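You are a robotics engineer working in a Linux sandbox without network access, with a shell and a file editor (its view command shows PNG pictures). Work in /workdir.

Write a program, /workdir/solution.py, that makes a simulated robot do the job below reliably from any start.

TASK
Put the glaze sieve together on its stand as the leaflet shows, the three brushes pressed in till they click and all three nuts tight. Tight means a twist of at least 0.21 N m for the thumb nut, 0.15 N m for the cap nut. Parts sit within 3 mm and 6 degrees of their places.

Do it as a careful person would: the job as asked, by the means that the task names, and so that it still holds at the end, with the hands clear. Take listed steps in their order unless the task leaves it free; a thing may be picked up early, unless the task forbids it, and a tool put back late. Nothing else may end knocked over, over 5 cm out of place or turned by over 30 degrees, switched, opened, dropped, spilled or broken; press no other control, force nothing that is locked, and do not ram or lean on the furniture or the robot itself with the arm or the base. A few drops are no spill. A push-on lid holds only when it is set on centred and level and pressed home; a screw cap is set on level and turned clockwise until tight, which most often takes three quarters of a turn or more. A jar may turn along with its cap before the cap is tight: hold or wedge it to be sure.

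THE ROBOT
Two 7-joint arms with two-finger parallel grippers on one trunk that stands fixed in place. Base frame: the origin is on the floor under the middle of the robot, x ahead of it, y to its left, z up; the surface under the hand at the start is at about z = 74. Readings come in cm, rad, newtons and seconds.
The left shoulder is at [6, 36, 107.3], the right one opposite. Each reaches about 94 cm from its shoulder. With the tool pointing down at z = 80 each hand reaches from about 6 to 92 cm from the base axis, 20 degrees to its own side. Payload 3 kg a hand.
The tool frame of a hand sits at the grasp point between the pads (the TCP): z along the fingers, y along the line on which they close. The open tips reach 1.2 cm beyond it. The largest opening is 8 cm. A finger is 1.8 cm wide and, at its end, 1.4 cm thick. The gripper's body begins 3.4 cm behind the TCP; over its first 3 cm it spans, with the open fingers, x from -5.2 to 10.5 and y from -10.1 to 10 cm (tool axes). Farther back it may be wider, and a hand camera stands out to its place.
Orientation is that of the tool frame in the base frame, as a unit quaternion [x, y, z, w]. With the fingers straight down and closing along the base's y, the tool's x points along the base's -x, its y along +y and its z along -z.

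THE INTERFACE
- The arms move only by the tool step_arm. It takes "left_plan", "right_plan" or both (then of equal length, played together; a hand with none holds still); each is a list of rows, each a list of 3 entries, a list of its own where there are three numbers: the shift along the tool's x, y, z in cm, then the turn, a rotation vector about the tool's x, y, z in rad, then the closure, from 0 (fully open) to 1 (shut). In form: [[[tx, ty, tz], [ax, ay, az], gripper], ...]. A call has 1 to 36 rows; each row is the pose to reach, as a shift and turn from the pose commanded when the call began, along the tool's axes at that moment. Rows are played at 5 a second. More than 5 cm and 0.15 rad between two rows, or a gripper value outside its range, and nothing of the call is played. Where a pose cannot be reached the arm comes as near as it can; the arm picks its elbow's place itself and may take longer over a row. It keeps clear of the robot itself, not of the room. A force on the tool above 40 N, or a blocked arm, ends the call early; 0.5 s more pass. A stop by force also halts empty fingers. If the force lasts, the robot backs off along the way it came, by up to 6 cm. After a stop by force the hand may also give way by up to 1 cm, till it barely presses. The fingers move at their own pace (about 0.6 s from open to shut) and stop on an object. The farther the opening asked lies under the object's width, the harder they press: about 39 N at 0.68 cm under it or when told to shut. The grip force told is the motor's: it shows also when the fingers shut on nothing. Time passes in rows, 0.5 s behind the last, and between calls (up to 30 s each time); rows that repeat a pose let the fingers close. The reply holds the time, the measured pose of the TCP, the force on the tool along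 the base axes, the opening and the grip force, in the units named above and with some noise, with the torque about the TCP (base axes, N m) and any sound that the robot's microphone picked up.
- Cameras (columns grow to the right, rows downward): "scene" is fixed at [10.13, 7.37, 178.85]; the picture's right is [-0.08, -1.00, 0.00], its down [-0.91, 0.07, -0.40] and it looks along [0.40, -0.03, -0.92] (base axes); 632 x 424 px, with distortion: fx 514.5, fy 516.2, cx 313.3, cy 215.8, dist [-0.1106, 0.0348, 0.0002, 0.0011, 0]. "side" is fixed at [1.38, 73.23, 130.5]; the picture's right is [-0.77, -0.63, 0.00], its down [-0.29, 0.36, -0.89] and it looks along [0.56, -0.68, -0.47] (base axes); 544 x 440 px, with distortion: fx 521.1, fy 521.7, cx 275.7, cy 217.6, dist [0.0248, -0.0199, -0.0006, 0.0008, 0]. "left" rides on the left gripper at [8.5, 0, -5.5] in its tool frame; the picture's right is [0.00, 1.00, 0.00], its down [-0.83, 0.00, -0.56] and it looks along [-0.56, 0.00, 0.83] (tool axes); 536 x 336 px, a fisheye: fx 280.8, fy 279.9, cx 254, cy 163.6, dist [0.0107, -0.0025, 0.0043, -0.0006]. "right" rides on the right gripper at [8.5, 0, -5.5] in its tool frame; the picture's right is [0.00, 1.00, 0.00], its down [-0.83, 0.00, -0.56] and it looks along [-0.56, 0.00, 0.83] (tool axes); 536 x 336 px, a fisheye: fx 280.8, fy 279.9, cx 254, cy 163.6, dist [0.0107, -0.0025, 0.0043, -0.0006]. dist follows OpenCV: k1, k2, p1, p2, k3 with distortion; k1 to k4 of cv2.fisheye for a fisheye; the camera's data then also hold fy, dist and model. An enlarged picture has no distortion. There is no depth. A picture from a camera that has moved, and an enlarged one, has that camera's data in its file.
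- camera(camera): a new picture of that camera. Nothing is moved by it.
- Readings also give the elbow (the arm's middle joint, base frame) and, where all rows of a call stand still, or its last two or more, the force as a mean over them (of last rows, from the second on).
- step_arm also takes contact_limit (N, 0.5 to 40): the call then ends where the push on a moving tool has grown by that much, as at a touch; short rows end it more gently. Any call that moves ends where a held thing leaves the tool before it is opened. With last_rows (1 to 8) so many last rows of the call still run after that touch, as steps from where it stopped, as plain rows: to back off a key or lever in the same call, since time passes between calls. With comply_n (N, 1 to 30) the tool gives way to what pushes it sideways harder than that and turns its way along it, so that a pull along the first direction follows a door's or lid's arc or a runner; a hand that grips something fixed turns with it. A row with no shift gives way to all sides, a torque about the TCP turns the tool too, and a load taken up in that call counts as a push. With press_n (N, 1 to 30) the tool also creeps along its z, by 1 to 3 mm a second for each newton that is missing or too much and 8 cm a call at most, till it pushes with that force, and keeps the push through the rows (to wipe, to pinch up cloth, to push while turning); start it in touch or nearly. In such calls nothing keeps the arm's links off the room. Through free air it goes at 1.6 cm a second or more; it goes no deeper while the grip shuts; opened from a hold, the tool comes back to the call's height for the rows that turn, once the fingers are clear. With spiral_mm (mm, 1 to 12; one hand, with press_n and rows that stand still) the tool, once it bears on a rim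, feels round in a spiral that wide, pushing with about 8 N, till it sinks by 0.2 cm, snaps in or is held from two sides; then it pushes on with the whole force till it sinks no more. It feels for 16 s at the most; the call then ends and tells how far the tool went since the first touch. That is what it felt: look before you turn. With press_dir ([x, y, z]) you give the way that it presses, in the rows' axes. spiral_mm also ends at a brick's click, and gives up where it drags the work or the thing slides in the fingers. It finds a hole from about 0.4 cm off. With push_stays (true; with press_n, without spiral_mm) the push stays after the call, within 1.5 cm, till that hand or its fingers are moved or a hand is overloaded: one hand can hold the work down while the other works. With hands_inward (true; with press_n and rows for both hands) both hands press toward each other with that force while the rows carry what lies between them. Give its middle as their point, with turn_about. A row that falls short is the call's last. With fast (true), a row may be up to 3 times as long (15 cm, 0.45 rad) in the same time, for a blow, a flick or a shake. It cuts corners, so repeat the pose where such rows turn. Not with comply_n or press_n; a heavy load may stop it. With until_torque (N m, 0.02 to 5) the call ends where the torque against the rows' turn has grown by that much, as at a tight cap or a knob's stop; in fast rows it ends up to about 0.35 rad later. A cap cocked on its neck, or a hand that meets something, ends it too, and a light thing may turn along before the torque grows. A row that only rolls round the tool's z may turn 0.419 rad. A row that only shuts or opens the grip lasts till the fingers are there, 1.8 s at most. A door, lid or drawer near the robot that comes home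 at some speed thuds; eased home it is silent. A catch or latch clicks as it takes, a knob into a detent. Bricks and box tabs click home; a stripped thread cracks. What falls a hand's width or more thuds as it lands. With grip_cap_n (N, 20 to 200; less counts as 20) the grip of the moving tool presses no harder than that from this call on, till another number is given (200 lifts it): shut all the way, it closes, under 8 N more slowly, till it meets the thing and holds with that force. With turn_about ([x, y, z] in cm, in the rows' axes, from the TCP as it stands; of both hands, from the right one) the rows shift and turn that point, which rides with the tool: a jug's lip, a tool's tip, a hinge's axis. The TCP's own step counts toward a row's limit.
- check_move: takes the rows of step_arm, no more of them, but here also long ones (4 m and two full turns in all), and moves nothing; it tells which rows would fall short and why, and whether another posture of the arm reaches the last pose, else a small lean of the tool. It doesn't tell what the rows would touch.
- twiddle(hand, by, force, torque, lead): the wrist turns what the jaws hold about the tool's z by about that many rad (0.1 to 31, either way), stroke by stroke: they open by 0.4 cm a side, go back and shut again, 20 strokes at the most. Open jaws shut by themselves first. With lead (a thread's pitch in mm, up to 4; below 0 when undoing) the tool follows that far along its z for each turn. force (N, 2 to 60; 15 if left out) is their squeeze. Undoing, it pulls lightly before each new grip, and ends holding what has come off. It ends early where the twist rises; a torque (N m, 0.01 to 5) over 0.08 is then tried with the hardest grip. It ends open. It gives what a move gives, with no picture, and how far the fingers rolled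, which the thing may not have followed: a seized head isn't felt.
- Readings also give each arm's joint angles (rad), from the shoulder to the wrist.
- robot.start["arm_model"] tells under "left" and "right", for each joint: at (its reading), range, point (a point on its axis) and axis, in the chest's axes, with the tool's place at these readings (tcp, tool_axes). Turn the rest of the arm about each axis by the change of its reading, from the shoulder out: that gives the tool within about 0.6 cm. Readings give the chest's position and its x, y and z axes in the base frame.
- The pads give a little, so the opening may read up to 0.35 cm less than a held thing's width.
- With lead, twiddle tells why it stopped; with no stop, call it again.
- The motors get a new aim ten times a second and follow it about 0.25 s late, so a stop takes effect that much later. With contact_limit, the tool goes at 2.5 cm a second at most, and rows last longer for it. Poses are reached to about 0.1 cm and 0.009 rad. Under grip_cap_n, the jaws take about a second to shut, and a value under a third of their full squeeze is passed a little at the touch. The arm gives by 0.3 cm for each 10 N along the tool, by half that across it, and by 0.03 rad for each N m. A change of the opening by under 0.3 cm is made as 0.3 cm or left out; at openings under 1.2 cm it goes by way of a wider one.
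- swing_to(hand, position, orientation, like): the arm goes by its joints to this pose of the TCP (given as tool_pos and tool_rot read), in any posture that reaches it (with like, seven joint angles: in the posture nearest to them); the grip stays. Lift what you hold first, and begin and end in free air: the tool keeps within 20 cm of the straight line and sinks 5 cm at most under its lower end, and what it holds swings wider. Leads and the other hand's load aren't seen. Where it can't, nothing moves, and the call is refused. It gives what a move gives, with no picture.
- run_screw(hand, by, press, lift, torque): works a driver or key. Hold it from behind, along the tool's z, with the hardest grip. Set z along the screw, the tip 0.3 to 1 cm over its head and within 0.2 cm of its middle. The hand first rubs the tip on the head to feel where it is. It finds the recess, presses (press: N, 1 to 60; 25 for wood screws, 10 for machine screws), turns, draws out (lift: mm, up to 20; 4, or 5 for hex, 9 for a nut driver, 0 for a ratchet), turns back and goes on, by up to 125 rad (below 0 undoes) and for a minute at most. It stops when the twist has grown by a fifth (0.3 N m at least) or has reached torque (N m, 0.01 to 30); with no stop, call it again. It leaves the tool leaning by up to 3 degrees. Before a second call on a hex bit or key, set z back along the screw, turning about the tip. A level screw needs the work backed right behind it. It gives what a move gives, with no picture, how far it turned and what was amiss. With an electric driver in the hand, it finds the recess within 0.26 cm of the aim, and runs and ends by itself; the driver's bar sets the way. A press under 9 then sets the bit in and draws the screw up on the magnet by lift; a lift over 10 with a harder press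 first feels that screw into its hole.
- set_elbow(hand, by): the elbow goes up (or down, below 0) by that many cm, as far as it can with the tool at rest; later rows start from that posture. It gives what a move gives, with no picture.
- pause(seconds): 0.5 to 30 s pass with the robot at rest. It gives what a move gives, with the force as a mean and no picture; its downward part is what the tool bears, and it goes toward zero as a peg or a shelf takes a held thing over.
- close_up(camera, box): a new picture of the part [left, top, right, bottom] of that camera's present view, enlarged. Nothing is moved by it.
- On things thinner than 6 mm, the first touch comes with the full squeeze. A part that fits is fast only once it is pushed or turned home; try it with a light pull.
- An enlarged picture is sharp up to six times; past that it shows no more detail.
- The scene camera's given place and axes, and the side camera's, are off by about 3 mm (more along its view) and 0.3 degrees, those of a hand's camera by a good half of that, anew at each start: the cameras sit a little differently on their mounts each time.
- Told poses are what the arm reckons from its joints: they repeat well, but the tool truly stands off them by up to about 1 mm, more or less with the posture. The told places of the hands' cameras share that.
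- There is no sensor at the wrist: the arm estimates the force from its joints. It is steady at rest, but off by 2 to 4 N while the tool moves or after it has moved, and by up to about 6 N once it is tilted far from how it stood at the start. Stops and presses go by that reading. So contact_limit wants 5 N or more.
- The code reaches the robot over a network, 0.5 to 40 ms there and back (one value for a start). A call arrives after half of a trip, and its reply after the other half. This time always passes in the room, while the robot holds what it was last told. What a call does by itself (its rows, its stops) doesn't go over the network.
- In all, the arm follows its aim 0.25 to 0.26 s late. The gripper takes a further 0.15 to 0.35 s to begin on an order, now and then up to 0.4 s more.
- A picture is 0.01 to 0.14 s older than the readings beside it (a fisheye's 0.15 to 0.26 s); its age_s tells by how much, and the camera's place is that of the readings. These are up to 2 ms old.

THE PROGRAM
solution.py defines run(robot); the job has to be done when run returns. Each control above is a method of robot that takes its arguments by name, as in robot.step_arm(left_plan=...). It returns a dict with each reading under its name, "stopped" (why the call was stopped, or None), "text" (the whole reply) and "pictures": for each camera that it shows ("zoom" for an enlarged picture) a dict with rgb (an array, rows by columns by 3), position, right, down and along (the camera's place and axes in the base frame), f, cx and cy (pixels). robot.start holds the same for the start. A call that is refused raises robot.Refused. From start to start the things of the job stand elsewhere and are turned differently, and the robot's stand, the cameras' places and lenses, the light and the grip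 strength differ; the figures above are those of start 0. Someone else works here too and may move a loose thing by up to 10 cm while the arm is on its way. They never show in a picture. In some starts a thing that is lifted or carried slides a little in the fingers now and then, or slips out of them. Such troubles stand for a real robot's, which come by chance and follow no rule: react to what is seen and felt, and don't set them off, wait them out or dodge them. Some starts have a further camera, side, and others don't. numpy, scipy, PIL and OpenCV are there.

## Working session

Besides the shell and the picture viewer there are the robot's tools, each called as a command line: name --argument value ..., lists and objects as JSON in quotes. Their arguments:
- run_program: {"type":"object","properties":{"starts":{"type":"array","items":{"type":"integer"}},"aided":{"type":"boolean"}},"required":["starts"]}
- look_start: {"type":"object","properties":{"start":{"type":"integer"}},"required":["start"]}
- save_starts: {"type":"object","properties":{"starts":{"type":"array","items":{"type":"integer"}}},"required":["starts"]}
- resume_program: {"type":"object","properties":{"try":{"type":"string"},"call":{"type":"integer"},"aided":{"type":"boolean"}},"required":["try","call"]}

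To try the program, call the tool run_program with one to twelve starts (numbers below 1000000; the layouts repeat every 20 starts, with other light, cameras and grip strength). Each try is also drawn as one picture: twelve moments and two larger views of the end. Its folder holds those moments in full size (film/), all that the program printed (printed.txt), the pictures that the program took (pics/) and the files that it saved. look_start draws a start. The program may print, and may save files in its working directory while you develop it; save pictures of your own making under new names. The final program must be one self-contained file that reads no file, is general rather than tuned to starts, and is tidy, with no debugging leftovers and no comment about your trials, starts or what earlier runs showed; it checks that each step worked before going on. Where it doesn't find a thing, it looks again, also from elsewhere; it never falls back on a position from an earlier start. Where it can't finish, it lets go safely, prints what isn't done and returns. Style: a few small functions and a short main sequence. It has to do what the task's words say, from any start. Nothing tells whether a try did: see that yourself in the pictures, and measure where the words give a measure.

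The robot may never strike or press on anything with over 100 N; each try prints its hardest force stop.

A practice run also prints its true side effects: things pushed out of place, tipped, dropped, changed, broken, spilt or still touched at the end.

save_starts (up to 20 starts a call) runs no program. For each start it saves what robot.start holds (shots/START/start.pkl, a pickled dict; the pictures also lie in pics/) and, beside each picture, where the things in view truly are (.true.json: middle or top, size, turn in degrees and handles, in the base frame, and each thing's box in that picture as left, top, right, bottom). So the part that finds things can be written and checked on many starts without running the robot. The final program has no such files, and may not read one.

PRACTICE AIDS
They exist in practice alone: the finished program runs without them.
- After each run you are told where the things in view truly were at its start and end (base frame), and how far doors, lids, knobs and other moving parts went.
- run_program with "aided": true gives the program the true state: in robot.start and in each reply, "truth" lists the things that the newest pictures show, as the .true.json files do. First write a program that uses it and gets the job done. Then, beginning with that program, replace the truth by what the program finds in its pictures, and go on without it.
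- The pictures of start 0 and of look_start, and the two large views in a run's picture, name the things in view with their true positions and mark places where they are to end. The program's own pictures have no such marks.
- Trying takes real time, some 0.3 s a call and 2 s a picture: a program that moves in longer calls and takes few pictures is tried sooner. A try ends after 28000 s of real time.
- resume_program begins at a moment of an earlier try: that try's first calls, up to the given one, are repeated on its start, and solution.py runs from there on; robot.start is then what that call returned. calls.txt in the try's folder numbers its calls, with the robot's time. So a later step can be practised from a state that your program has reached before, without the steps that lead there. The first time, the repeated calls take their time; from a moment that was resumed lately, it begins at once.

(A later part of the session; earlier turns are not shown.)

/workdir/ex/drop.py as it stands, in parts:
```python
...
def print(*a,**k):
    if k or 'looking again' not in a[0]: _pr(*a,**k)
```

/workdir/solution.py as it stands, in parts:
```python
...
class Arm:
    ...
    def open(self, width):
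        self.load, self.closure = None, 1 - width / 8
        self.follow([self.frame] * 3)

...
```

run_program --starts '[1900,1901,1904,1905,1906,1907,1908,1913,1915,1916,1917,1918]'

```text
start 1900: the program ran to its end; ended at 1681 s after 740 calls; force stops 0; side effects: none; picture: runs/076_start1900/film.png
truly, at the start (base frame, cm): mesh screen middle [35.0, 27.4, 75.8], turned 96.0 degrees; brush rotor middle [45.6, -13.3, 78.9], turned -34.0 degrees; sieve hopper middle [54.1, 33.9, 77.0], turned -86.0 degrees; sieve bridge middle [73.4, -25.5, 74.6], turned 150.0 degrees; brass bush middle [50.0, -30.1, 75.1], turned 29.0 degrees; sieve crank middle [68.9, 4.3, 76.3], turned -108.0 degrees; sieve brush middle [62.5, 11.1, 75.7], turned -116.0 degrees; sieve brush middle [65.8, -7.3, 75.7], turned -179.0 degrees; sieve brush middle [57.0, -12.2, 75.7], turned 117.0 degrees; thumb nut middle [59.9, 21.5, 74.7], turned -22.0 degrees; thumb nut middle [38.2, 9.0, 74.7], turned -146.0 degrees; cap nut middle [36.2, 2.5, 74.9], turned -9.0 degrees; catch bowl middle [50.6, 8.0, 76.3], turned 6.0 degrees
truly, at the end (base frame, cm): mesh screen middle [50.6, 8.0, 82.2], turned 80.0 degrees; brush rotor middle [51.4, 8.1, 87.1], turned -87.0 degrees; sieve hopper middle [50.6, 7.9, 84.0], turned -106.0 degrees; sieve bridge middle [50.7, 8.0, 87.6], turned -84.0 degrees; brass bush middle [50.6, 8.0, 88.2], turned 80.0 degrees; sieve crank middle [51.0, 5.5, 91.9], turned -82.0 degrees; sieve brush middle [53.9, 8.2, 82.6], turned -102.0 degrees; sieve brush middle [49.1, 5.1, 82.6], turned 5.0 degrees; sieve brush middle [48.8, 10.8, 82.6], turned 174.0 degrees; thumb nut middle [49.6, 17.6, 89.0], turned 39.0 degrees; thumb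 nut middle [51.7, -1.6, 89.0], turned -97.0 degrees; cap nut middle [50.6, 8.0, 91.7], turned -1.0 degrees
Mishap: the left arm refused a move (row 1 steps farther than a row can; nothing moved).
Mishap: the left arm refused a move (row 1 steps farther than a row can; nothing moved).
The sieve is together.

start 1901: the program ran to its end; ended at 1559 s after 659 calls; force stops 0; side effects: none; picture: runs/076_start1901/film.png
truly, at the start (base frame, cm): mesh screen middle [41.5, 29.8, 75.8], turned 82.0 degrees; brush rotor middle [60.8, -11.9, 78.9], turned 157.0 degrees; sieve hopper middle [60.6, 36.4, 77.0], turned -115.0 degrees; sieve bridge middle [75.3, -15.0, 74.6], turned -74.0 degrees; brass bush middle [73.9, 3.0, 75.1], turned -21.0 degrees; sieve crank middle [71.0, 15.5, 76.3], turned 81.0 degrees; sieve brush middle [46.9, -15.7, 75.7], turned 107.0 degrees; sieve brush middle [41.6, 14.5, 75.7], turned 77.0 degrees; sieve brush middle [59.2, -22.8, 75.7], turned 106.0 degrees; thumb nut middle [36.6, 6.5, 74.7], turned -140.0 degrees; thumb nut middle [45.3, -22.7, 74.7], turned 30.0 degrees; cap nut middle [47.0, 17.4, 74.9], turned 130.0 degrees; leaflet middle [87.4, 19.5, 87.3], turned -84.0 degrees; catch bowl middle [56.2, 7.2, 76.3], turned 7.0 degrees
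truly, at the end (base frame, cm): mesh screen middle [56.3, 7.3, 82.2], turned 61.0 degrees; brush rotor middle [57.1, 7.3, 87.1], turned -85.0 degrees; sieve hopper middle [56.3, 7.2, 84.0], turned -124.0 degrees; sieve bridge middle [56.3, 7.2, 87.6], turned -83.0 degrees; brass bush middle [56.3, 7.2, 88.1], turned -128.0 degrees; sieve crank middle [56.7, 4.8, 91.9], turned -80.0 degrees; sieve brush middle [54.9, 4.3, 82.6], turned -77.0 degrees; sieve brush middle [54.4, 9.9, 82.6], turned -106.0 degrees; sieve brush middle [59.6, 7.5, 82.6], turned 53.0 degrees; thumb nut middle [55.1, 16.9, 89.0], turned -100.0 degrees; thumb nut middle [57.4, -2.4, 89.0], turned 51.0 degrees; cap nut middle [56.3, 7.2, 91.7], turned 110.0 degrees
The sieve is together.

start 1904: the program ran to its end; ended at 1770 s after 785 calls; force stops 0; side effects: none; picture: runs/076_start1904/film.png
truly, at the start (base frame, cm): mesh screen middle [63.2, 14.9, 75.8], turned 180.0 degrees; brush rotor middle [61.3, -38.4, 78.9], turned -45.0 degrees; sieve hopper middle [79.4, 4.9, 77.0], turned -104.0 degrees; sieve bridge middle [73.9, -40.4, 74.6], turned -87.0 degrees; brass bush middle [45.7, -51.1, 75.1], turned 153.0 degrees; sieve crank middle [46.7, -5.9, 76.3], turned -96.0 degrees; sieve brush middle [45.2, -22.5, 75.7], turned 6.0 degrees; sieve brush middle [53.1, -21.2, 75.7], turned 98.0 degrees; sieve brush middle [79.1, -23.8, 75.7], turned 178.0 degrees; thumb nut middle [74.0, -22.1, 74.7], turned -140.0 degrees; thumb nut middle [81.6, -8.0, 74.7], turned -87.0 degrees; cap nut middle [49.0, 12.1, 74.9], turned -9.0 degrees; catch bowl middle [63.8, -13.4, 76.3], turned -12.0 degrees
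truly, at the end (base frame, cm): mesh screen middle [63.9, -13.4, 82.2], turned -175.0 degrees; brush rotor middle [64.7, -13.6, 87.1], turned -106.0 degrees; sieve hopper middle [63.8, -13.4, 84.0], turned -99.0 degrees; sieve bridge middle [63.9, -13.3, 87.6], turned -103.0 degrees; brass bush middle [63.9, -13.4, 88.3], turned -179.0 degrees; sieve crank middle [63.4, -15.9, 91.9], turned -100.0 degrees; sieve brush middle [63.1, -10.2, 82.6], turned 49.0 degrees; sieve brush middle [61.5, -15.7, 82.6], turned -180.0 degrees; sieve brush middle [67.1, -14.3, 82.6], turned -137.0 degrees; thumb nut middle [61.7, -22.9, 89.0], turned 143.0 degrees; thumb nut middle [65.9, -3.9, 89.0], turned 143.0 degrees; cap nut middle [63.9, -13.4, 91.7], turned -179.0 degrees
Mishap: the brush is not where it was.
The sieve is together.

start 1905: the program ran to its end; ended at 1594 s after 656 calls; force stops 0; side effects: none; picture: runs/076_start1905/film.png
truly, at the start (base frame, cm): mesh screen middle [51.7, 46.2, 75.8], turned -114.0 degrees; brush rotor middle [55.0, -12.0, 78.9], turned -59.0 degrees; sieve hopper middle [72.7, 34.9, 77.0], turned 111.0 degrees; sieve bridge middle [70.8, -29.8, 74.6], turned 143.0 degrees; brass bush middle [54.2, -22.2, 75.1], turned 115.0 degrees; sieve crank middle [78.2, 10.4, 76.3], turned 97.0 degrees; sieve brush middle [58.6, -2.2, 75.7], turned -8.0 degrees; sieve brush middle [48.2, 8.5, 75.7], turned -162.0 degrees; sieve brush middle [76.4, 1.7, 75.7], turned 42.0 degrees; thumb nut middle [53.6, 24.4, 74.7], turned -163.0 degrees; thumb nut middle [48.0, 25.4, 74.7], turned 31.0 degrees; cap nut middle [82.3, -8.3, 74.9], turned -55.0 degrees; catch bowl middle [66.7, 12.1, 76.3], turned 2.0 degrees
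truly, at the end (base frame, cm): mesh screen middle [66.7, 12.1, 82.2], turned -143.0 degrees; brush rotor middle [67.6, 12.0, 87.1], turned -91.0 degrees; sieve hopper middle [66.8, 12.1, 84.0], turned 136.0 degrees; sieve bridge middle [66.8, 12.0, 87.6], turned -88.0 degrees; brass bush middle [66.8, 12.0, 88.2], turned 92.0 degrees; sieve crank middle [67.0, 9.5, 91.9], turned -86.0 degrees; sieve brush middle [65.1, 15.0, 82.7], turned -129.0 degrees; sieve brush middle [65.0, 9.2, 82.6], turned 96.0 degrees; sieve brush middle [70.0, 12.0, 82.6], turned -120.0 degrees; thumb nut middle [66.4, 21.8, 89.0], turned 177.0 degrees; thumb nut middle [67.1, 2.4, 89.0], turned -23.0 degrees; cap nut middle [66.8, 12.0, 91.7], turned 14.0 degrees
The sieve is together.

start 1906: the program ran to its end; ended at 1606 s after 709 calls; force stops 0; side effects: none; picture: runs/076_start1906/film.png
truly, at the start (base frame, cm): mesh screen middle [53.6, 22.3, 75.8], turned 107.0 degrees; brush rotor middle [45.3, -23.6, 78.9], turned 113.0 degrees; sieve hopper middle [86.7, 28.8, 77.0], turned 65.0 degrees; sieve bridge middle [64.4, -22.8, 74.6], turned -29.0 degrees; brass bush middle [71.0, -36.6, 75.1], turned 55.0 degrees; sieve crank middle [53.1, 5.7, 76.3], turned -177.0 degrees; sieve brush middle [76.4, 8.5, 75.7], turned -4.0 degrees; sieve brush middle [53.8, -3.5, 75.7], turned -127.0 degrees; sieve brush middle [75.8, -5.6, 75.7], turned 41.0 degrees; thumb nut middle [56.2, -12.1, 74.7], turned 48.0 degrees; thumb nut middle [71.0, 29.9, 74.7], turned -104.0 degrees; cap nut middle [76.1, 13.3, 74.9], turned -59.0 degrees; catch bowl middle [65.3, 4.1, 76.3], turned -7.0 degrees
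truly, at the end (base frame, cm): mesh screen middle [65.2, 4.2, 82.2], turned 101.0 degrees; brush rotor middle [66.1, 4.0, 87.1], turned -101.0 degrees; sieve hopper middle [65.3, 4.1, 84.0], turned 70.0 degrees; sieve bridge middle [65.3, 4.2, 87.6], turned 83.0 degrees; brass bush middle [65.3, 4.1, 88.2], turned 71.0 degrees; sieve crank middle [65.1, 1.6, 91.9], turned -95.0 degrees; sieve brush middle [64.1, 7.3, 82.7], turned 145.0 degrees; sieve brush middle [68.4, 3.6, 82.6], turned -7.0 degrees; sieve brush middle [63.0, 1.7, 82.7], turned 132.0 degrees; thumb nut middle [64.0, -5.5, 89.0], turned 36.0 degrees; thumb nut middle [66.5, 13.7, 89.0], turned -126.0 degrees; cap nut middle [65.3, 4.1, 91.7], turned -11.0 degrees
The sieve is together.

start 1907: the program ran to its end; ended at 1734 s after 776 calls; force stops 0; side effects: none; picture: runs/076_start1907/film.png
truly, at the start (base frame, cm): mesh screen middle [38.6, 37.7, 75.8], turned 13.0 degrees; brush rotor middle [43.6, -11.4, 78.9], turned -125.0 degrees; sieve hopper middle [56.8, 35.4, 77.0], turned -95.0 degrees; sieve bridge middle [53.6, -14.3, 74.6], turned -96.0 degrees; brass bush middle [39.2, -25.9, 75.1], turned -158.0 degrees; sieve crank middle [68.8, -19.2, 76.3], turned -177.0 degrees; sieve brush middle [30.6, -25.4, 75.7], turned 155.0 degrees; sieve brush middle [42.1, 2.2, 75.7], turned 151.0 degrees; sieve brush middle [69.0, -11.9, 75.7], turned -54.0 degrees; thumb nut middle [61.5, -2.0, 74.7], turned 43.0 degrees; thumb nut middle [60.5, 5.2, 74.7], turned 128.0 degrees; cap nut middle [65.1, 22.6, 74.9], turned -103.0 degrees; catch bowl middle [50.7, 12.3, 76.3], turned -1.0 degrees; leaflet middle [78.1, 14.9, 87.3], turned -90.0 degrees
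truly, at the end (base frame, cm): mesh screen middle [50.6, 12.3, 82.2], turned -4.0 degrees; brush rotor middle [51.5, 12.3, 87.1], turned -95.0 degrees; sieve hopper middle [50.6, 12.3, 84.0], turned -74.0 degrees; sieve bridge middle [50.6, 12.3, 87.6], turned -91.0 degrees; brass bush middle [50.7, 12.3, 88.1], turned -136.0 degrees; sieve crank middle [50.7, 9.9, 91.9], turned -89.0 degrees; sieve brush middle [53.9, 12.1, 82.6], turned 127.0 degrees; sieve brush middle [49.2, 15.4, 82.6], turned 41.0 degrees; sieve brush middle [48.8, 9.7, 82.6], turned 2.0 degrees; thumb nut middle [50.8, 22.0, 89.0], turned -23.0 degrees; thumb nut middle [50.5, 2.6, 89.0], turned 110.0 degrees; cap nut middle [50.6, 12.4, 91.7], turned -81.0 degrees
Mishap: the brush slipped out of the fingers.
Mishap: the right hand was held up on its way.
Mishap: the right arm refused a move (row 1 steps farther than a row can; nothing moved).
The sieve is together.

start 1908: the program ran to its end; ended at 1573 s after 700 calls; force stops 0; side effects: none; picture: runs/076_start1908/film.png
truly, at the start (base frame, cm): mesh screen middle [51.3, 29.7, 75.8], turned -103.0 degrees; brush rotor middle [41.6, -1.3, 78.9], turned 176.0 degrees; sieve hopper middle [71.9, 38.7, 77.0], turned -93.0 degrees; sieve bridge middle [69.8, -19.4, 74.6], turned -39.0 degrees; brass bush middle [53.9, -23.3, 75.1], turned -133.0 degrees; sieve crank middle [72.4, 23.0, 76.3], turned 38.0 degrees; sieve brush middle [38.4, -23.4, 75.7], turned 7.0 degrees; sieve brush middle [49.0, 10.4, 75.7], turned -4.0 degrees; sieve brush middle [46.1, -17.8, 75.7], turned -127.0 degrees; thumb nut middle [62.3, -1.8, 74.7], turned 70.0 degrees; thumb nut middle [44.6, 20.2, 74.7], turned 159.0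 degrees; cap nut middle [49.3, 16.9, 74.9], turned 105.0 degrees; catch bowl middle [60.7, 13.2, 76.3], turned -13.0 degrees; leaflet middle [90.4, 7.9, 87.3], turned -103.0 degrees
truly, at the end (base frame, cm): mesh screen middle [60.7, 13.3, 82.2], turned -125.0 degrees; brush rotor middle [61.5, 13.1, 87.1], turned -106.0 degrees; sieve hopper middle [60.7, 13.2, 84.0], turned -88.0 degrees; sieve bridge middle [60.7, 13.3, 87.6], turned 78.0 degrees; brass bush middle [60.7, 13.3, 88.1], turned -149.0 degrees; sieve crank middle [60.3, 10.9, 91.9], turned -100.0 degrees; sieve brush middle [63.9, 12.4, 82.6], turned -41.0 degrees; sieve brush middle [59.9, 16.5, 82.6], turned -109.0 degrees; sieve brush middle [58.4, 11.0, 82.6], turned 29.0 degrees; thumb nut middle [58.5, 3.8, 89.0], turned 19.0 degrees; thumb nut middle [62.8, 22.7, 89.0], turned 110.0 degrees; cap nut middle [60.7, 13.3, 91.7], turned 114.0 degrees
Mishap: the hopper slipped out of the fingers.
The sieve is together.

start 1913: the program ran to its end; ended at 1535 s after 675 calls; force stops 1, the hardest at 40 N; side effects: none; picture: runs/076_start1913/film.png
truly, at the start (base frame, cm): mesh screen middle [53.6, 24.1, 75.8], turned -114.0 degrees; brush rotor middle [51.1, -13.3, 78.9], turned 104.0 degrees; sieve hopper middle [79.5, 24.3, 77.0], turned -5.0 degrees; sieve bridge middle [76.3, -20.1, 74.6], turned -120.0 degrees; brass bush middle [53.3, -31.4, 75.1], turned -118.0 degrees; sieve crank middle [78.0, -5.4, 76.3], turned 170.0 degrees; sieve brush middle [61.8, -18.1, 75.7], turned -107.0 degrees; sieve brush middle [46.1, -23.8, 75.7], turned -24.0 degrees; sieve brush middle [43.3, -34.7, 75.7], turned 22.0 degrees; thumb nut middle [56.9,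 7.1, 74.7], turned 165.0 degrees; thumb nut middle [67.0, 26.8, 74.7], turned 158.0 degrees; cap nut middle [44.9, -1.8, 74.9], turned 134.0 degrees; catch bowl middle [66.1, 0.9, 76.3], turned -10.0 degrees
truly, at the end (base frame, cm): mesh screen middle [66.1, 0.9, 82.2], turned -125.0 degrees; brush rotor middle [66.9, 0.7, 87.1], turned -102.0 degrees; sieve hopper middle [66.1, 0.9, 84.0], turned -2.0 degrees; sieve bridge middle [66.2, 0.9, 87.6], turned -100.0 degrees; brass bush middle [66.1, 0.9, 88.2], turned -116.0 degrees; sieve crank middle [65.8, -1.6, 91.9], turned -97.0 degrees; sieve brush middle [63.9, -1.6, 82.6], turned 81.0 degrees; sieve brush middle [69.4, 0.2, 82.7], turned -96.0 degrees; sieve brush middle [65.1, 4.0, 82.6], turned 89.0 degrees; thumb nut middle [67.8, 10.5, 89.0], turned 146.0 degrees; thumb nut middle [64.4, -8.6, 89.0], turned 119.0 degrees; cap nut middle [66.1, 0.8, 91.7], turned 134.0 degrees
Mishap: the right hand was held up on its way.
The sieve is together.

start 1915: the program ran to its end; ended at 1686 s after 767 calls; force stops 0; side effects: none; picture: runs/076_start1915/film.png
truly, at the start (base frame, cm): mesh screen middle [43.0, 28.6, 75.8], turned 159.0 degrees; brush rotor middle [38.4, -10.7, 78.9], turned 177.0 degrees; sieve hopper middle [63.3, 36.3, 77.0], turned 163.0 degrees; sieve bridge middle [60.8, -28.5, 74.6], turned 97.0 degrees; brass bush middle [26.4, -10.5, 75.1], turned 21.0 degrees; sieve crank middle [36.6, -32.2, 76.3], turned -66.0 degrees; sieve brush middle [59.8, 10.4, 75.7], turned 178.0 degrees; sieve brush middle [38.1, -18.3, 75.7], turned 76.0 degrees; sieve brush middle [52.9, -34.8, 75.7], turned 75.0 degrees; thumb nut middle [67.1, 6.7, 74.7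], turned -101.0 degrees; thumb nut middle [61.3, -7.0, 74.7], turned 1.0 degrees; cap nut middle [39.6, 5.2, 74.9], turned -119.0 degrees; catch bowl middle [51.8, -0.1, 76.3], turned -4.0 degrees
truly, at the end (base frame, cm): mesh screen middle [51.9, 0.0, 82.2], turned 157.0 degrees; brush rotor middle [52.7, -0.2, 87.1], turned -96.0 degrees; sieve hopper middle [51.8, -0.1, 84.0], turned 90.0 degrees; sieve bridge middle [51.8, -0.1, 87.6], turned 86.0 degrees; brass bush middle [51.8, 0.0, 88.2], turned 78.0 degrees; sieve crank middle [51.8, -2.6, 91.9], turned -91.0 degrees; sieve brush middle [50.6, 3.0, 82.6], turned -107.0 degrees; sieve brush middle [49.9, -2.7, 82.6], turned -107.0 degrees; sieve brush middle [55.2, -0.4, 82.7], turned 18.0 degrees; thumb nut middle [51.2, -9.8, 89.0], turned -162.0 degrees; thumb nut middle [52.5, 9.6, 89.0], turned -38.0 degrees; cap nut middle [51.8, -0.1, 91.7], turned -108.0 degrees
Mishap: the thumb nut slipped out of the fingers.
Mishap: the right hand was held up on its way.
The sieve is together.

start 1916: the program ran to its end; ended at 1513 s after 615 calls; force stops 0; side effects: none; picture: runs/076_start1916/film.png
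truly, at the start (base frame, cm): mesh screen middle [36.8, 13.1, 75.8], turned 1.0 degrees; brush rotor middle [33.0, -23.1, 78.9], turned 126.0 degrees; sieve hopper middle [57.1, 23.2, 77.0], turned 9.0 degrees; sieve bridge middle [67.4, -14.8, 74.6], turned 86.0 degrees; brass bush middle [56.1, -24.9, 75.1], turned -145.0 degrees; sieve crank middle [63.0, -33.8, 76.3], turned 60.0 degrees; sieve brush middle [57.4, -18.4, 75.7], turned -10.0 degrees; sieve brush middle [43.9, -41.6, 75.7], turned -79.0 degrees; sieve brush middle [43.0, -25.5, 75.7], turned 127.0 degrees; thumb nut middle [67.6, 3.3, 74.7], turned 141.0 degrees; thumb nut middle [32.0, 2.7, 74.7], turned -166.0 degrees; cap nut middle [48.6, -19.9, 74.9], turned -1.0 degrees; catch bowl middle [51.3, -3.1, 76.3], turned -6.0 degrees; leaflet middle [82.6, -8.0, 87.3], turned -93.0 degrees
truly, at the end (base frame, cm): mesh screen middle [51.4, -3.2, 82.2], turned 15.0 degrees; brush rotor middle [52.2, -3.4, 87.1], turned -98.0 degrees; sieve hopper middle [51.4, -3.1, 84.0], turned -36.0 degrees; sieve bridge middle [51.3, -3.2, 87.6], turned 84.0 degrees; brass bush middle [51.3, -3.3, 88.2], turned -111.0 degrees; sieve crank middle [51.2, -5.8, 91.9], turned -93.0 degrees; sieve brush middle [49.3, -5.8, 82.6], turned -126.0 degrees; sieve brush middle [50.2, -0.2, 82.7], turned 23.0 degrees; sieve brush middle [54.6, -3.7, 82.6], turned 58.0 degrees; thumb nut middle [52.3, 6.5, 89.0], turned 70.0 degrees; thumb nut middle [50.3, -12.8, 89.0], turned -179.0 degrees; cap nut middle [51.4, -3.3, 91.7], turned 94.0 degrees
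The sieve is together.

start 1917: the program ran to its end; ended at 1622 s after 699 calls; force stops 0; side effects: none; picture: runs/076_start1917/film.png
truly, at the start (base frame, cm): mesh screen middle [47.1, 36.4, 75.8], turned -146.0 degrees; brush rotor middle [60.0, -21.3, 78.9], turned -82.0 degrees; sieve hopper middle [68.0, 32.5, 77.0], turned -64.0 degrees; sieve bridge middle [76.5, -12.4, 74.6], turned -87.0 degrees; brass bush middle [48.1, -13.3, 75.1], turned 168.0 degrees; sieve crank middle [73.9, 15.2, 76.3], turned 68.0 degrees; sieve brush middle [72.9, 2.8, 75.7], turned -67.0 degrees; sieve brush middle [43.9, 12.0, 75.7], turned 98.0 degrees; sieve brush middle [71.1, -11.8, 75.7], turned 149.0 degrees; thumb nut middle [49.5, 3.8, 74.7], turned 76.0 degrees; thumb nut middle [54.2, -12.8, 74.7], turned 169.0 degrees; cap nut middle [55.0, -5.6, 74.9], turned 163.0 degrees; catch bowl middle [62.9, 13.0, 76.3], turned 3.0 degrees
truly, at the end (base frame, cm): mesh screen middle [62.9, 13.0, 82.2], turned -138.0 degrees; brush rotor middle [63.8, 13.1, 87.1], turned -89.0 degrees; sieve hopper middle [62.8, 13.0, 84.0], turned -32.0 degrees; sieve bridge middle [62.9, 12.9, 87.6], turned -87.0 degrees; brass bush middle [62.9, 13.0, 88.1], turned -134.0 degrees; sieve crank middle [63.2, 10.6, 91.9], turned -84.0 degrees; sieve brush middle [66.3, 13.1, 82.6], turned -20.0 degrees; sieve brush middle [61.3, 15.9, 82.6], turned -91.0 degrees; sieve brush middle [61.3, 10.2, 82.6], turned -129.0 degrees; thumb nut middle [62.4, 22.7, 89.0], turned 12.0 degrees; thumb nut middle [63.4, 3.3, 89.0], turned 179.0 degrees; cap nut middle [63.0, 13.0, 91.7], turned 109.0 degrees
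Mishap: the cap nut slipped out of the fingers.
The sieve is together.

start 1918: the program ran to its end; ended at 1644 s after 702 calls; force stops 0; side effects: none; picture: runs/076_start1918/film.png
truly, at the start (base frame, cm): mesh screen middle [63.3, 34.3, 75.8], turned 15.0 degrees; brush rotor middle [45.8, -16.2, 78.9], turned -94.0 degrees; sieve hopper middle [88.3, 26.2, 77.0], turned -80.0 degrees; sieve bridge middle [71.1, -35.6, 74.6], turned 92.0 degrees; brass bush middle [77.7, -9.8, 75.1], turned 123.0 degrees; sieve crank middle [81.5, 0.3, 76.3], turned 136.0 degrees; sieve brush middle [59.1, -36.6, 75.7], turned 93.0 degrees; sieve brush middle [48.9, -33.5, 75.7], turned 89.0 degrees; sieve brush middle [58.3, 9.0, 75.7], turned 142.0 degrees; thumb nut middle [52.3, 8.0, 74.7], turned 92.0 degrees; thumb nut middle [77.3, 12.3, 74.7], turned 138.0 degrees; cap nut middle [54.7, 1.2, 74.9], turned 15.0 degrees; catch bowl middle [67.8, 1.1, 76.3], turned -11.0 degrees
truly, at the end (base frame, cm): mesh screen middle [67.9, 1.1, 82.2], turned 25.0 degrees; brush rotor middle [68.7, 0.9, 87.1], turned -103.0 degrees; sieve hopper middle [67.9, 1.2, 84.0], turned -79.0 degrees; sieve bridge middle [67.9, 1.1, 87.6], turned -101.0 degrees; brass bush middle [67.9, 1.1, 88.1], turned 27.0 degrees; sieve crank middle [67.6, -1.4, 91.9], turned -98.0 degrees; sieve brush middle [71.1, 0.4, 82.6], turned 38.0 degrees; sieve brush middle [65.7, -1.3, 82.6], turned -93.0 degrees; sieve brush middle [67.0, 4.3, 82.6], turned 89.0 degrees; thumb nut middle [69.7, 10.6, 89.0], turned 55.0 degrees; thumb nut middle [66.0, -8.4, 89.0], turned -149.0 degrees; cap nut middle [67.9, 1.1, 91.7], turned -46.0 degrees
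The sieve is together.
```

```bash
cd /workdir && ls && wc -l solution.py && python3 -c "import ast;ast.parse(open('solution.py').read());print('ok')" && grep -nE "open\(|imwrite|np\.save|pickle|truth|DEBUG|TODO|start [0-9]|run [0-9]{3}" solution.py; diff -r src src_076 && echo same; cat build.sh
```

```text
__pycache__
b_new0.txt
b_new1.txt
b_old0.txt
b_old1.txt
bench1.py
bench2.py
bench3.py
build.sh
collect.py
data
dev.py
e1.py
e2.py
e3.py
e4.py
ed.py
ends.py
ex
head.py
hooks.py
lg
lib.py
log.txt
lt
meas.py
mech.py
mont.py
pics
resid.py
runs
shots
show.py
solution.py
src
src_025
src_035
src_039
src_044
src_045
src_051
src_052
src_058
src_060
src_062
src_064
src_067
src_069
src_070
src_074
src_076
stands.py
start0
t1.py
t10.py
t11.py
t12.py
t13.py
t14.py
t15.py
t2.py
t20.py
t21.py
t22.py
t23.py
t24.py
t25.py
t26.py
t27.py
t28.py
t29.py
t3.py
t30.py
t31.py
t32.py
t33.py
t34.py
t35.py
t36.py
t37.py
t4.py
t5.py
t6.py
t60.pkl
t60.py
t61.py
t62.py
t63.py
t64.py
t65.py
t66.py
t7.py
t70.py
t71.py
t72.py
t8.py
t9.py
t_cap.py
t_cap2.py
t_cap3.py
t_j6.py
t_map.py
t_side.py
t_side2.py
t_side3.py
t_sq.py
t_sq2.py
t_sq3.py
t_top.py
t_v.py
top.py
truth.py
v
vf.py
x1.py
x10.py
x11.py
x12.py
x2.py
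x3.py
x4.py
x5.py
x6.py
x7.py
x7lib.py
x8.py
x9.py
1721 solution.py
ok
825:    def open(self, width):
850:            self.open(width)
944:                arm.open(8)
1169:    arm.open(plan.grip.opening)
1184:    arm.open(opening)
1219:    arm.open(plan.grip.opening)
1253:    arm.open(plan.grip.opening)
1259:            arm.open(0)
1262:        arm.open(plan.grip.opening)
1456:            arm.open(min(arm.width + 1.5, 8))
1477:    arm.open(0)
1492:    arm.open(2.1)
1510:    arm.open(5)
1560:        arm.open(4.2)
1623:    helper.open(3.4)
1627:        helper.open(2.4)
1630:        helper.open(3.4)
1656:    arm.open(7)
1668:        arm.open(4.2)
1670:        arm.open(0)
1672:        arm.open(4.2)
same
#!/bin/sh
# ./build.sh dev -> with logging hooks (log.txt, pNNN.jpg, fits.pkl in the run folder); ./build.sh -> final
cd /workdir; cat src/a_geo.py src/b_vision.py src/c_arm.py src/d_job.py > solution.py
[ "$1" = dev ] && cat hooks.py $2 >> solution.py
python3 -m py_compile solution.py
```

```bash
cd /workdir && sed -n 1,420p solution.py
```

```text
"""Assembles the glaze sieve on its stand, in the order of the leaflet.

Lengths are in cm and angles in degrees; a pose is a 4x4 matrix. Every thing is described by one
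solid model, which serves to find it in pictures, to tell what hides what, and to keep the hands clear.
"""
import re
from collections import Counter
from contextlib import suppress
from dataclasses import dataclass, replace
from functools import lru_cache, partial
from itertools import combinations, islice, permutations, product
from operator import attrgetter, itemgetter

import cv2
import numpy as np
from numpy.linalg import inv, norm
from scipy.spatial import ConvexHull
from scipy.spatial.transform import Rotation

TABLE = 74.0
first, by_cost = itemgetter(0), attrgetter("cost")


class Trouble(Exception):
    """A step did not work."""


# ---------------------------------------------------------------- poses

def pose(at=(0, 0, 0), yaw=0.0, tilt=0.0, spin=0.0):
    """A frame at a point, turned about z, then about its own y, then about its own z."""
    frame = np.eye(4)
    frame[:3, :3] = Rotation.from_euler("ZYZ", [yaw, tilt, spin], degrees=True).as_matrix()
    frame[:3, 3] = at
    return frame


def moved(frame, points):
    return np.asarray(points, float) @ frame[:3, :3].T + frame[:3, 3]


def raised(frame, height):
    return pose((0, 0, height)) @ frame


def on_table(point):
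    return np.array([point[0], point[1], TABLE])


def gap(a, b):
    return norm(a[:3, 3] - b[:3, 3])


def unit(v):
    return v / (norm(v, axis=-1, keepdims=True) + 1e-12)


def heading(yaw):
    return np.array([np.cos(np.radians(yaw)), np.sin(np.radians(yaw)), 0.0])


def bearing(v):
    return np.degrees(np.arctan2(v[1], v[0]))


def yaw_of(frame):
    return bearing(frame[:3, 1]) - 90


def tilt_of(frame):
    return np.degrees(np.arccos(np.clip(frame[2, 2], -1, 1)))


def wrap(angle, period=360):
    return (angle + period / 2) % period - period / 2


# ---------------------------------------------------------------- solids

class Round:
    """An upright cylinder or cone (r may be a pair: below, above). A cut is open above, and below at the foot."""

    def __init__(self, z0, z1, r, colour=None, at=(0, 0), cut=False):
        self.z, self.r = np.array([z0, z1], float), np.broadcast_to(r, 2).astype(float)
        self.at, self.colour, self.cut = np.array([*at, 0.0]), colour, cut
        self.bottom, self.top = (z0 or -3, z1 + 3) if cut else (z0, z1)

    def distance(self, p):
        radius = np.interp(p[..., 2], self.z, self.r)
        side = np.hypot(p[..., 0] - self.at[0], p[..., 1] - self.at[1]) - radius
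        ends = np.maximum(self.bottom - p[..., 2], p[..., 2] - self.top)
        return np.where((side > 0) & (ends > 0), np.hypot(side, ends), np.maximum(side, ends))

    def ring(self, z, r, step):
        a = np.linspace(0, 2 * np.pi, int(2 * np.pi * r / step) + 4, endpoint=False)
        out = np.c_[np.cos(a), np.sin(a), 0 * a]
        return self.at + r * out + (0, 0, z), np.cross((0, 0, 1), out)

    def edges(self, step, eye):
        """Points and directions of the two rims and of the two outlines seen from the eye."""
        lines = [self.ring(z, r, step) for z, r in zip(self.z, self.r)]
        away = eye - self.at - (0, 0, self.z[0])
        reach = self.r[0] + np.diff(self.r)[0] / np.diff(self.z)[0] * away[2]
        if abs(reach) < norm(away[:2]) and not self.cut:
            half = np.degrees(np.arccos(reach / norm(away[:2])))
            for out in (heading(bearing(away) - half), heading(bearing(away) + half)):
                lines.append(line(*(self.at + r * out + (0, 0, z) for z, r in zip(self.z, self.r)), step))
        return lines

    def surface(self, step):
        outline = [(0, self.z[0]), *zip(self.r, self.z), (0, self.z[1])]
        rings = [p for a, b in zip(outline, outline[1:])
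                 for p in np.linspace(a, b, int(norm(np.subtract(a, b)) / step) + 2)]
        return np.vstack([self.ring(z, r, step)[0] for r, z in rings])


class Hull:
    """The convex solid round some corners. A cut goes right through along z."""

    def __init__(self, corners, colour=None, cut=False):
        self.hull, self.colour, self.cut = ConvexHull(corners), colour, cut
        planes = np.unique(self.hull.equations.round(6), axis=0)
        self.planes = planes[planes[:, 2] == 0] if cut else planes

    def distance(self, p):
        return (p @ self.planes[:, :3].T + self.planes[:, 3]).max(axis=-1)

    def edges(self, step, eye):
        hull = self.hull
        return [line(*hull.points[np.delete(face, k)], step)
                for i, face in enumerate(hull.simplices) for k, j in enumerate(hull.neighbors[i])
                if i < j and hull.equations[i, :3] @ hull.equations[j, :3] < 0.6]

    def surface(self, step):
        points = []
        for corners in self.hull.points[self.hull.simplices]:
            n = int(norm(corners - np.roll(corners, 1, axis=0), axis=1).max() / step) + 1
            points.append(np.array([(i, j, n - i - j) for i in range(n + 1) for j in range(n + 1 - i)]) @ corners / n)
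        return np.vstack(points)


def line(a, b, step):
    n = int(norm(b - a) / step) + 1
    return a + np.outer((np.arange(n) + 0.5) / n, b - a), np.tile(unit(b - a), (n, 1))


def box(x, y, z, colour=None, cut=False):
    return Hull(list(product(x, y, z)), colour, cut)


def both(a):
    return -a, a


class Shape:
    """Solids that are added or cut away in their order."""

    def __init__(self, *solids):
        self.solids = solids
        self.colour = next((solid.colour for solid in solids if solid.colour), None)
        self.low, self.high = self.surface().min(axis=0), self.surface().max(axis=0)
        self.middle = (self.low + self.high) / 2
        self.radius = norm(self.surface() - self.middle, axis=1).max()

    def __contains__(self, piece):
        return set(piece.solids) <= set(self.solids)

    def distance(self, p):
        d = np.full(p.shape[:-1], 99.0)
        for solid in self.solids:
            d = np.maximum(d, -solid.distance(p)) if solid.cut else np.minimum(d, solid.distance(p))
        return d

    def edges(self, step, eye):
        lines = [edge for solid in self.solids for edge in solid.edges(step, eye)]
        points, directions = (np.vstack(column) for column in zip(*lines))
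        keep = thinned(points, step / 4)
        keep = keep[abs(self.distance(points[keep])) < 0.02]
        return points[keep], directions[keep]

    @lru_cache(maxsize=None)
    def surface(self, step=0.5, colour=None):
        points = np.vstack([s.surface(step) for s in self.solids if colour in (None, s.colour)])
        points = points[abs(self.distance(points)) < 0.02]
        return points[thinned(points, step / 2)]


def thinned(points, step):
    return np.unique(np.round(points / step), axis=0, return_index=True)[1]


# ---------------------------------------------------------------- the things

POST = 9.7
RING_OUT = 3.3
KNOB = 5.2
SQUARE_PLAY = 5.0
RINGS = [RING_OUT * heading(a)[:2] for a in (0, 120, 240)]

STAND = Shape(
    Round(5.6, 7, 7.6, "green"), box(both(2), both(11.1), (5.6, 7), "green"),
    Round(6.4, 7, 6.2, cut=True), Round(0, 6.4, 5.3, cut=True), Round(0, 4.6, (3.2, 6.25)),
    *(solid for side in both(1) for solid in (
        box(both(5.5), (8.6 * side, 12 * side), (0, 0.6), "green"),
        box(both(2), (8.9 * side, 11.1 * side), (0.6, 5.6), "green"),
        Round(7, 13, 0.8, at=(0, POST * side)), Round(13, 15.45, 0.4, at=(0, POST * side)),
        Round(15.45, 15.6, (0.4, 0.3), at=(0, POST * side)))))
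SCREEN = Shape(
    Round(0, 1.3, 6.1), Round(1.3, 1.4, (6.1, 6.0)), Round(0.4, 1.4, 5.3, "yellow", cut=True),
    Round(0.4, 1.8, 1.1), Round(1.8, 3.4, 0.6), Round(3.4, 3.6, (0.6, 0.45)))
SQUARE = Shape(
    box(both(0.49), both(0.49), (7.5, 8.35)),
    Hull([(x, y, z) for half, z in ((0.49, 8.35), (0.34, 8.6)) for x, y in product(both(half), repeat=2)]),
    Round(8.6, 9.58, 0.29), Round(9.58, 9.7, (0.29, 0.2)))
ROTOR = Shape(
    *(Round(0, 0.7, 1.68, "orange", at) for at in RINGS), *(Round(0, 0.7, 1.17, at=at, cut=True) for at in RINGS),
    Round(0, 2.45, 1.2, "orange"), Round(2.45, 2.75, (1.2, 0.85), "orange"), Round(2.75, 7.5, 0.7), *SQUARE.solids)
BRUSH = Shape(
    Round(0, 1.05, (1.0, 1.05)), Round(1.05, 1.95, 1.1), Round(1.95, 3.2, 1.4, "blue"),
    Round(3.2, 3.35, (1.4, 1.25), "blue"))
HOPPER = Shape(
    Round(0, 1.4, 6.6, "white"), Round(1.4, 6, (6.6, 7.8), "white"),
    Round(0, 1.4, 6.2, "white", cut=True), Round(1.4, 6, (6.2, 7.4), "white", cut=True))
BRIDGE = Shape(
    box(both(11.2), both(1.7), (0, 1.2), "white"), Round(0, 1.2, 1.13, cut=True),
    *(Round(0, 1.2, 0.5, at=(x, 0), cut=True) for x in both(POST)))
BUSH = Shape(
    Round(0, 0.17, (0.92, 1.07), "yellow"), Round(0.17, 1.2, 1.07, "yellow"), Round(1.2, 2.2, 1.5, "yellow"),
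    Round(0, 2.2, 0.76, cut=True))
NUT = Shape(Round(0, 0.42, 0.8, "black"), Round(0.42, 1.5, 1.48, "black"), Round(0, 1.5, 0.4, cut=True))
CRANK = Shape(
    Hull([(x, side * y, z) for x, y in ((-1.15, 0.8), (-0.7, 1.15), (5.7, 0.9), (6.25, 0.5))
          for side in both(1) for z in (0, 1.2)], "red"),
    box(both(0.54), both(0.54), (0, 1.2), cut=True), Round(1.2, 4.1, 0.85, at=(KNOB, 0)),
    Round(4.1, 4.6, (0.85, 0.6), at=(KNOB, 0)))
CAP = Shape(Round(0, 0.42, 0.8, "yellow"), Round(0, 0.42, 0.32, cut=True), Round(0.42, 1.65, 1.28, "yellow"))

# What rises over the stand once a part is on.
OUTLINES = {"rotor": Shape(Round(8, 18, 0.8)), "hopper": Shape(Round(7, 13, 7.8)),
            "bridge": Shape(box(both(1.7), both(11.2), (13, 15.8))), "crank": Shape(Round(15.7, 20.3, 6.2))}


def panel(across, up):
    """The wedge under a rectangle of the leaflet's sloping face."""
    face = moved(pose(tilt=-55), list(product(up, across, [0])))
    return Hull(np.r_[face, face * (1, 1, 0)])


LEAFLET = Shape(panel(both(21), (0, 29.7)), panel(both(10.25), (0.7, 26.3)), panel((0, 20.5), (0.7, 26.3)),
                panel(both(20.5), (9.2, 17.8)))


def pads(width):
    return Shape(*(box(both(0.9), (side * width / 2, side * (width / 2 + 0.94)), (-0.47, 1.01)) for side in both(1)))


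@lru_cache(maxsize=None)
def gripper(width):
    """A hand with this opening, in its tool frame."""
    def finger(side):
        def section(z, half, inner, outer):
            return [(x, side * (width / 2 + y), z) for x in both(half) for y in (inner, outer)]
        return (Hull(section(1.15, 0.9, 0, 1.45) + section(-0.8, 0.9, 0, 1.45)),
                Hull(section(-0.8, 0.9, 0.7, 1.45) + section(-2.5, 1.05, 1.7, 2.6)),
                Hull(section(-2.5, 1.05, 1.0, 2.6) + section(-3.4, 1.05, 1.0, 2.6)))

    def profile(outline, half):
        return Hull([(x, y, z) for x, z in outline for y in both(half)])

    return Shape(
        *finger(-1), *finger(1),
        profile([(side * x, z) for x, z in ((2.05, -3.4), (2.6, -8), (3.15, -9.3), (3.15, -11.3)) for side in both(1)], 10.2),
        Round(-26, -11.2, 4.6), box(both(3.3), (0, 9.2), (-15, -11.3)), box((-5.2, -2.8), both(1.25), (-8.2, -4.6)),
        profile([(9.3, -4.8), (10.9, -7), (8.9, -8.4), (7.2, -6.3)], 1.3),
        profile([(2.6, -8.9), (2.9, -9.9), (8.2, -7.9), (7.8, -6.8)], 0.5))


HAND_CAMERA = (8.5, 0, -5.5)
WRIST = Shape(Round(-5.8, 9, 5.4), Round(9, 13.3, (5.4, 4.4)), box((0, 20), both(5.4), (-5.8, 12)))


def distance_to(things, points, most=2.0):
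    """How far each point lies from the nearest of the things, given as (shape, pose)."""
    flat = points.reshape(-1, 3)
    nearest = np.full(len(flat), most)
    for shape, frame in things:
        local = moved(inv(frame), flat)
        near = (abs(local - shape.middle) < shape.high - shape.middle + most).all(axis=1)
        if near.any():
            nearest[near] = np.minimum(nearest[near], shape.distance(local[near]))
    return nearest.reshape(points.shape[:-1])


@dataclass(eq=False)
class Grip:
    """A pose of the hand in a part's frame. Only a fitting grip serves to set the part in."""
    hand: np.ndarray
    width: float
    cost: float
    fitting: bool

    @property
    def opening(self):
        return max(self.width + 1.2, 2.2)


LEANS = (-35, -27, -20, -10, 0, 10, 20, 27, 35, 45, 55)


def grips(width, tips, leans=LEANS, x=0.0, yaws=(0,), cost=0.0, fitting=True):
    """Grips that lean about the line of closing, with the finger tips this high over the part's foot."""
    return [Grip(pose((x, 0, tips + heading(abs(lean)) @ (1.15, 0.9, 0)), yaw, 180 + lean),
                 width, cost + abs(lean) / 15, fitting) for lean in leans for yaw in yaws]


def sideways(plain):
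    """The same grips with the hand tipped toward one finger, for tight places."""
    return [Grip(grip.hand @ pose(yaw=90, tilt=roll, spin=-90), grip.width, grip.cost + 4, False)
            for grip in plain for roll in both(8)]


def off_centre(width, tips):
    """Grips with the edge of the pads, for a part that stands right against something."""
    return [grip for x in both(0.55) for grip in grips(width, tips, (-20, -10, 0, 10, 20, 35), x, cost=6, fitting=False)]


def by_tips(width, top):
    """Grips with the leading corners of the pads, just good enough to draw a round part over the table."""
    return grips(width, top - 1.3, [-35], -0.9, cost=6) + grips(width, top - 1.3, [55], 1.0, cost=4)


def by_waist(width, height, x=0.0, yaws=(0,)):
    """Grips for a toppled part that close across its axis."""
    return [Grip(pose((x, 0, height), yaw, tilt) @ pose((0, 0, -0.3)), width, 2, False)
            for yaw in yaws for tilt in range(-125, 126, 10)]


def by_ends(length, x=0.0, yaws=(0,)):
    """Grips for a toppled part that close along its axis."""
    return [Grip(pose((x, 0, length / 2), yaw, 90, spin) @ pose((0, 0, -0.3)), length, 5, False)
            for yaw in yaws for spin in both(90)]


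def small_grips(width, tips, waist, length):
    plain = grips(width, tips) + by_ends(length)
    return plain + sideways(plain) + off_centre(width, tips) + by_waist(width, waist)


@dataclass(eq=False)
class Kind:
    name: str
    shape: Shape
    period: int     # it looks the same when turned by so much; 0 if it is round
    seat: float     # the height of its foot over the table once it is set in
    rise: float     # how far above that it begins to go in
    grips: list
    toppled: tuple  # the other ways in which it can lie, as (tilt, spin)
    slack: float = 0.22  # how much higher it may stand when it is let go
    slide: float = 1.6   # how far it can slide down in the fingers and still be held

    def alike(self, frame):
        return [frame @ pose(yaw=spin) for spin in range(0, 360, self.period or 10)]

    def lying(self, yaw, tilt=0, spin=0):
        """Its pose when it rests on z = 0 with its middle over the origin."""
        turn = pose(yaw=yaw, tilt=tilt, spin=spin)
        x, y, _ = moved(turn, self.shape.middle)
        return pose((-x, -y, -moved(turn, self.shape.surface())[:, 2].min())) @ turn

    def turns(self, tilt=0, spin=0):
        period = 360 if tilt % 180 else self.period
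        return [self.lying(yaw, tilt, spin) for yaw in np.arange(0, period or 1, 35 / self.shape.radius)]


ROUND = range(0, 360, 10)
ON_SIDE_OR_HEAD = ((90, 0), (180, 0))
KINDS = {kind.name: kind for kind in (
    Kind("screen", SCREEN, 0, 6.4, 0.6, grips(1.15, 2.05, (-20, -10, 0, 10, 20, 30)), ()),
    Kind("rotor", ROTOR, 120, 8.2, 1.8,
         grips(1.35, 5.7, LEANS[:-2], yaws=ROUND[:12]) + by_waist(1.35, 5.4, yaws=[60]), ((108.6, 60),), slide=4),
    Kind("brush", BRUSH, 0, 6.95, 1.95, small_grips(2.7, 2.2, 2.6, 3.3), ((78, 0), *ON_SIDE_OR_HEAD), slack=0.55),
    Kind("hopper", HOPPER, 0, 7.0, 0.8, grips(0.4, 4.5, (-45, 45, 55), 7.5, both(90)), ()),
    Kind("bridge", BRIDGE, 180, 13.0, 2.6, grips(3.4, 0.2, [35], 1) + grips(3.4, 0.2, [-24], -1.6, cost=2), ()),
    Kind("bush", BUSH, 0, 13.0, 4.9, small_grips(2.95, 1.35, 1.7, 2.2), ((68, 0), *ON_SIDE_OR_HEAD), slack=0.95),
    Kind("thumb nut", NUT, 0, 15.0, 0.6, small_grips(2.9, 0.3, 0.9, 1.45), ON_SIDE_OR_HEAD),
    Kind("crank", CRANK, 360, 15.7, 2.2,
         grips(2.15, 0.2, (-20, -10, 0, 10), 0.6) + grips(1.7, 2.5, x=KNOB, yaws=ROUND, fitting=False)
         + by_waist(1.7, 3.2, KNOB, both(90)) + by_ends(1.2, 1.8, ROUND), ((90, 90), (90, -90))),
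    Kind("cap nut", CAP, 0, 17.4, 0.5, small_grips(2.5, 0.4, 1.0, 1.8), ON_SIDE_OR_HEAD))}


# ---------------------------------------------------------------- seeing

CELL = 0.2
SURE = 0.55
HUES = {"red": (358, 10, 0.2), "orange": (20, 10, 0.25), "yellow": (44, 14, 0.2), "green": (183, 25, 0.06),
        "blue": (220, 15, 0.2)}


class Picture:
    """A camera picture that can be read at points of the room."""

    def __init__(self, data, correction=pose(), tint=1):
        self.data, self.eye = data, moved(correction, data["position"])
        self.axes = np.array([data["right"], data["down"], data["along"]]) @ correction[:3, :3].T
        self.rgb = np.float32(data["rgb"] / tint)
        self.size = np.array(self.rgb.shape[1::-1])

    def project(self, points):
        data, seen = self.data, (points - self.eye) @ self.axes.T
        flat = seen[..., :2] / np.maximum(seen[..., 2:], 0.05)
        if "dist" in data:
            r, k = norm(flat, axis=-1, keepdims=True) + 1e-9, data["dist"]
            t = np.arctan(r) if data.get("model") == "fisheye" else np.minimum(r, 1.5)
            flat = flat / r * t * (1 + k[0] * t ** 2 + k[1] * t ** 4)
        return flat * (data["f"], data.get("fy", data["f"])) + (data["cx"], data["cy"])

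    def grain(self, point):
        """The size of a pixel at that point."""
        return max((point - self.eye) @ self.axes[2], 1) / self.data["f"]
```

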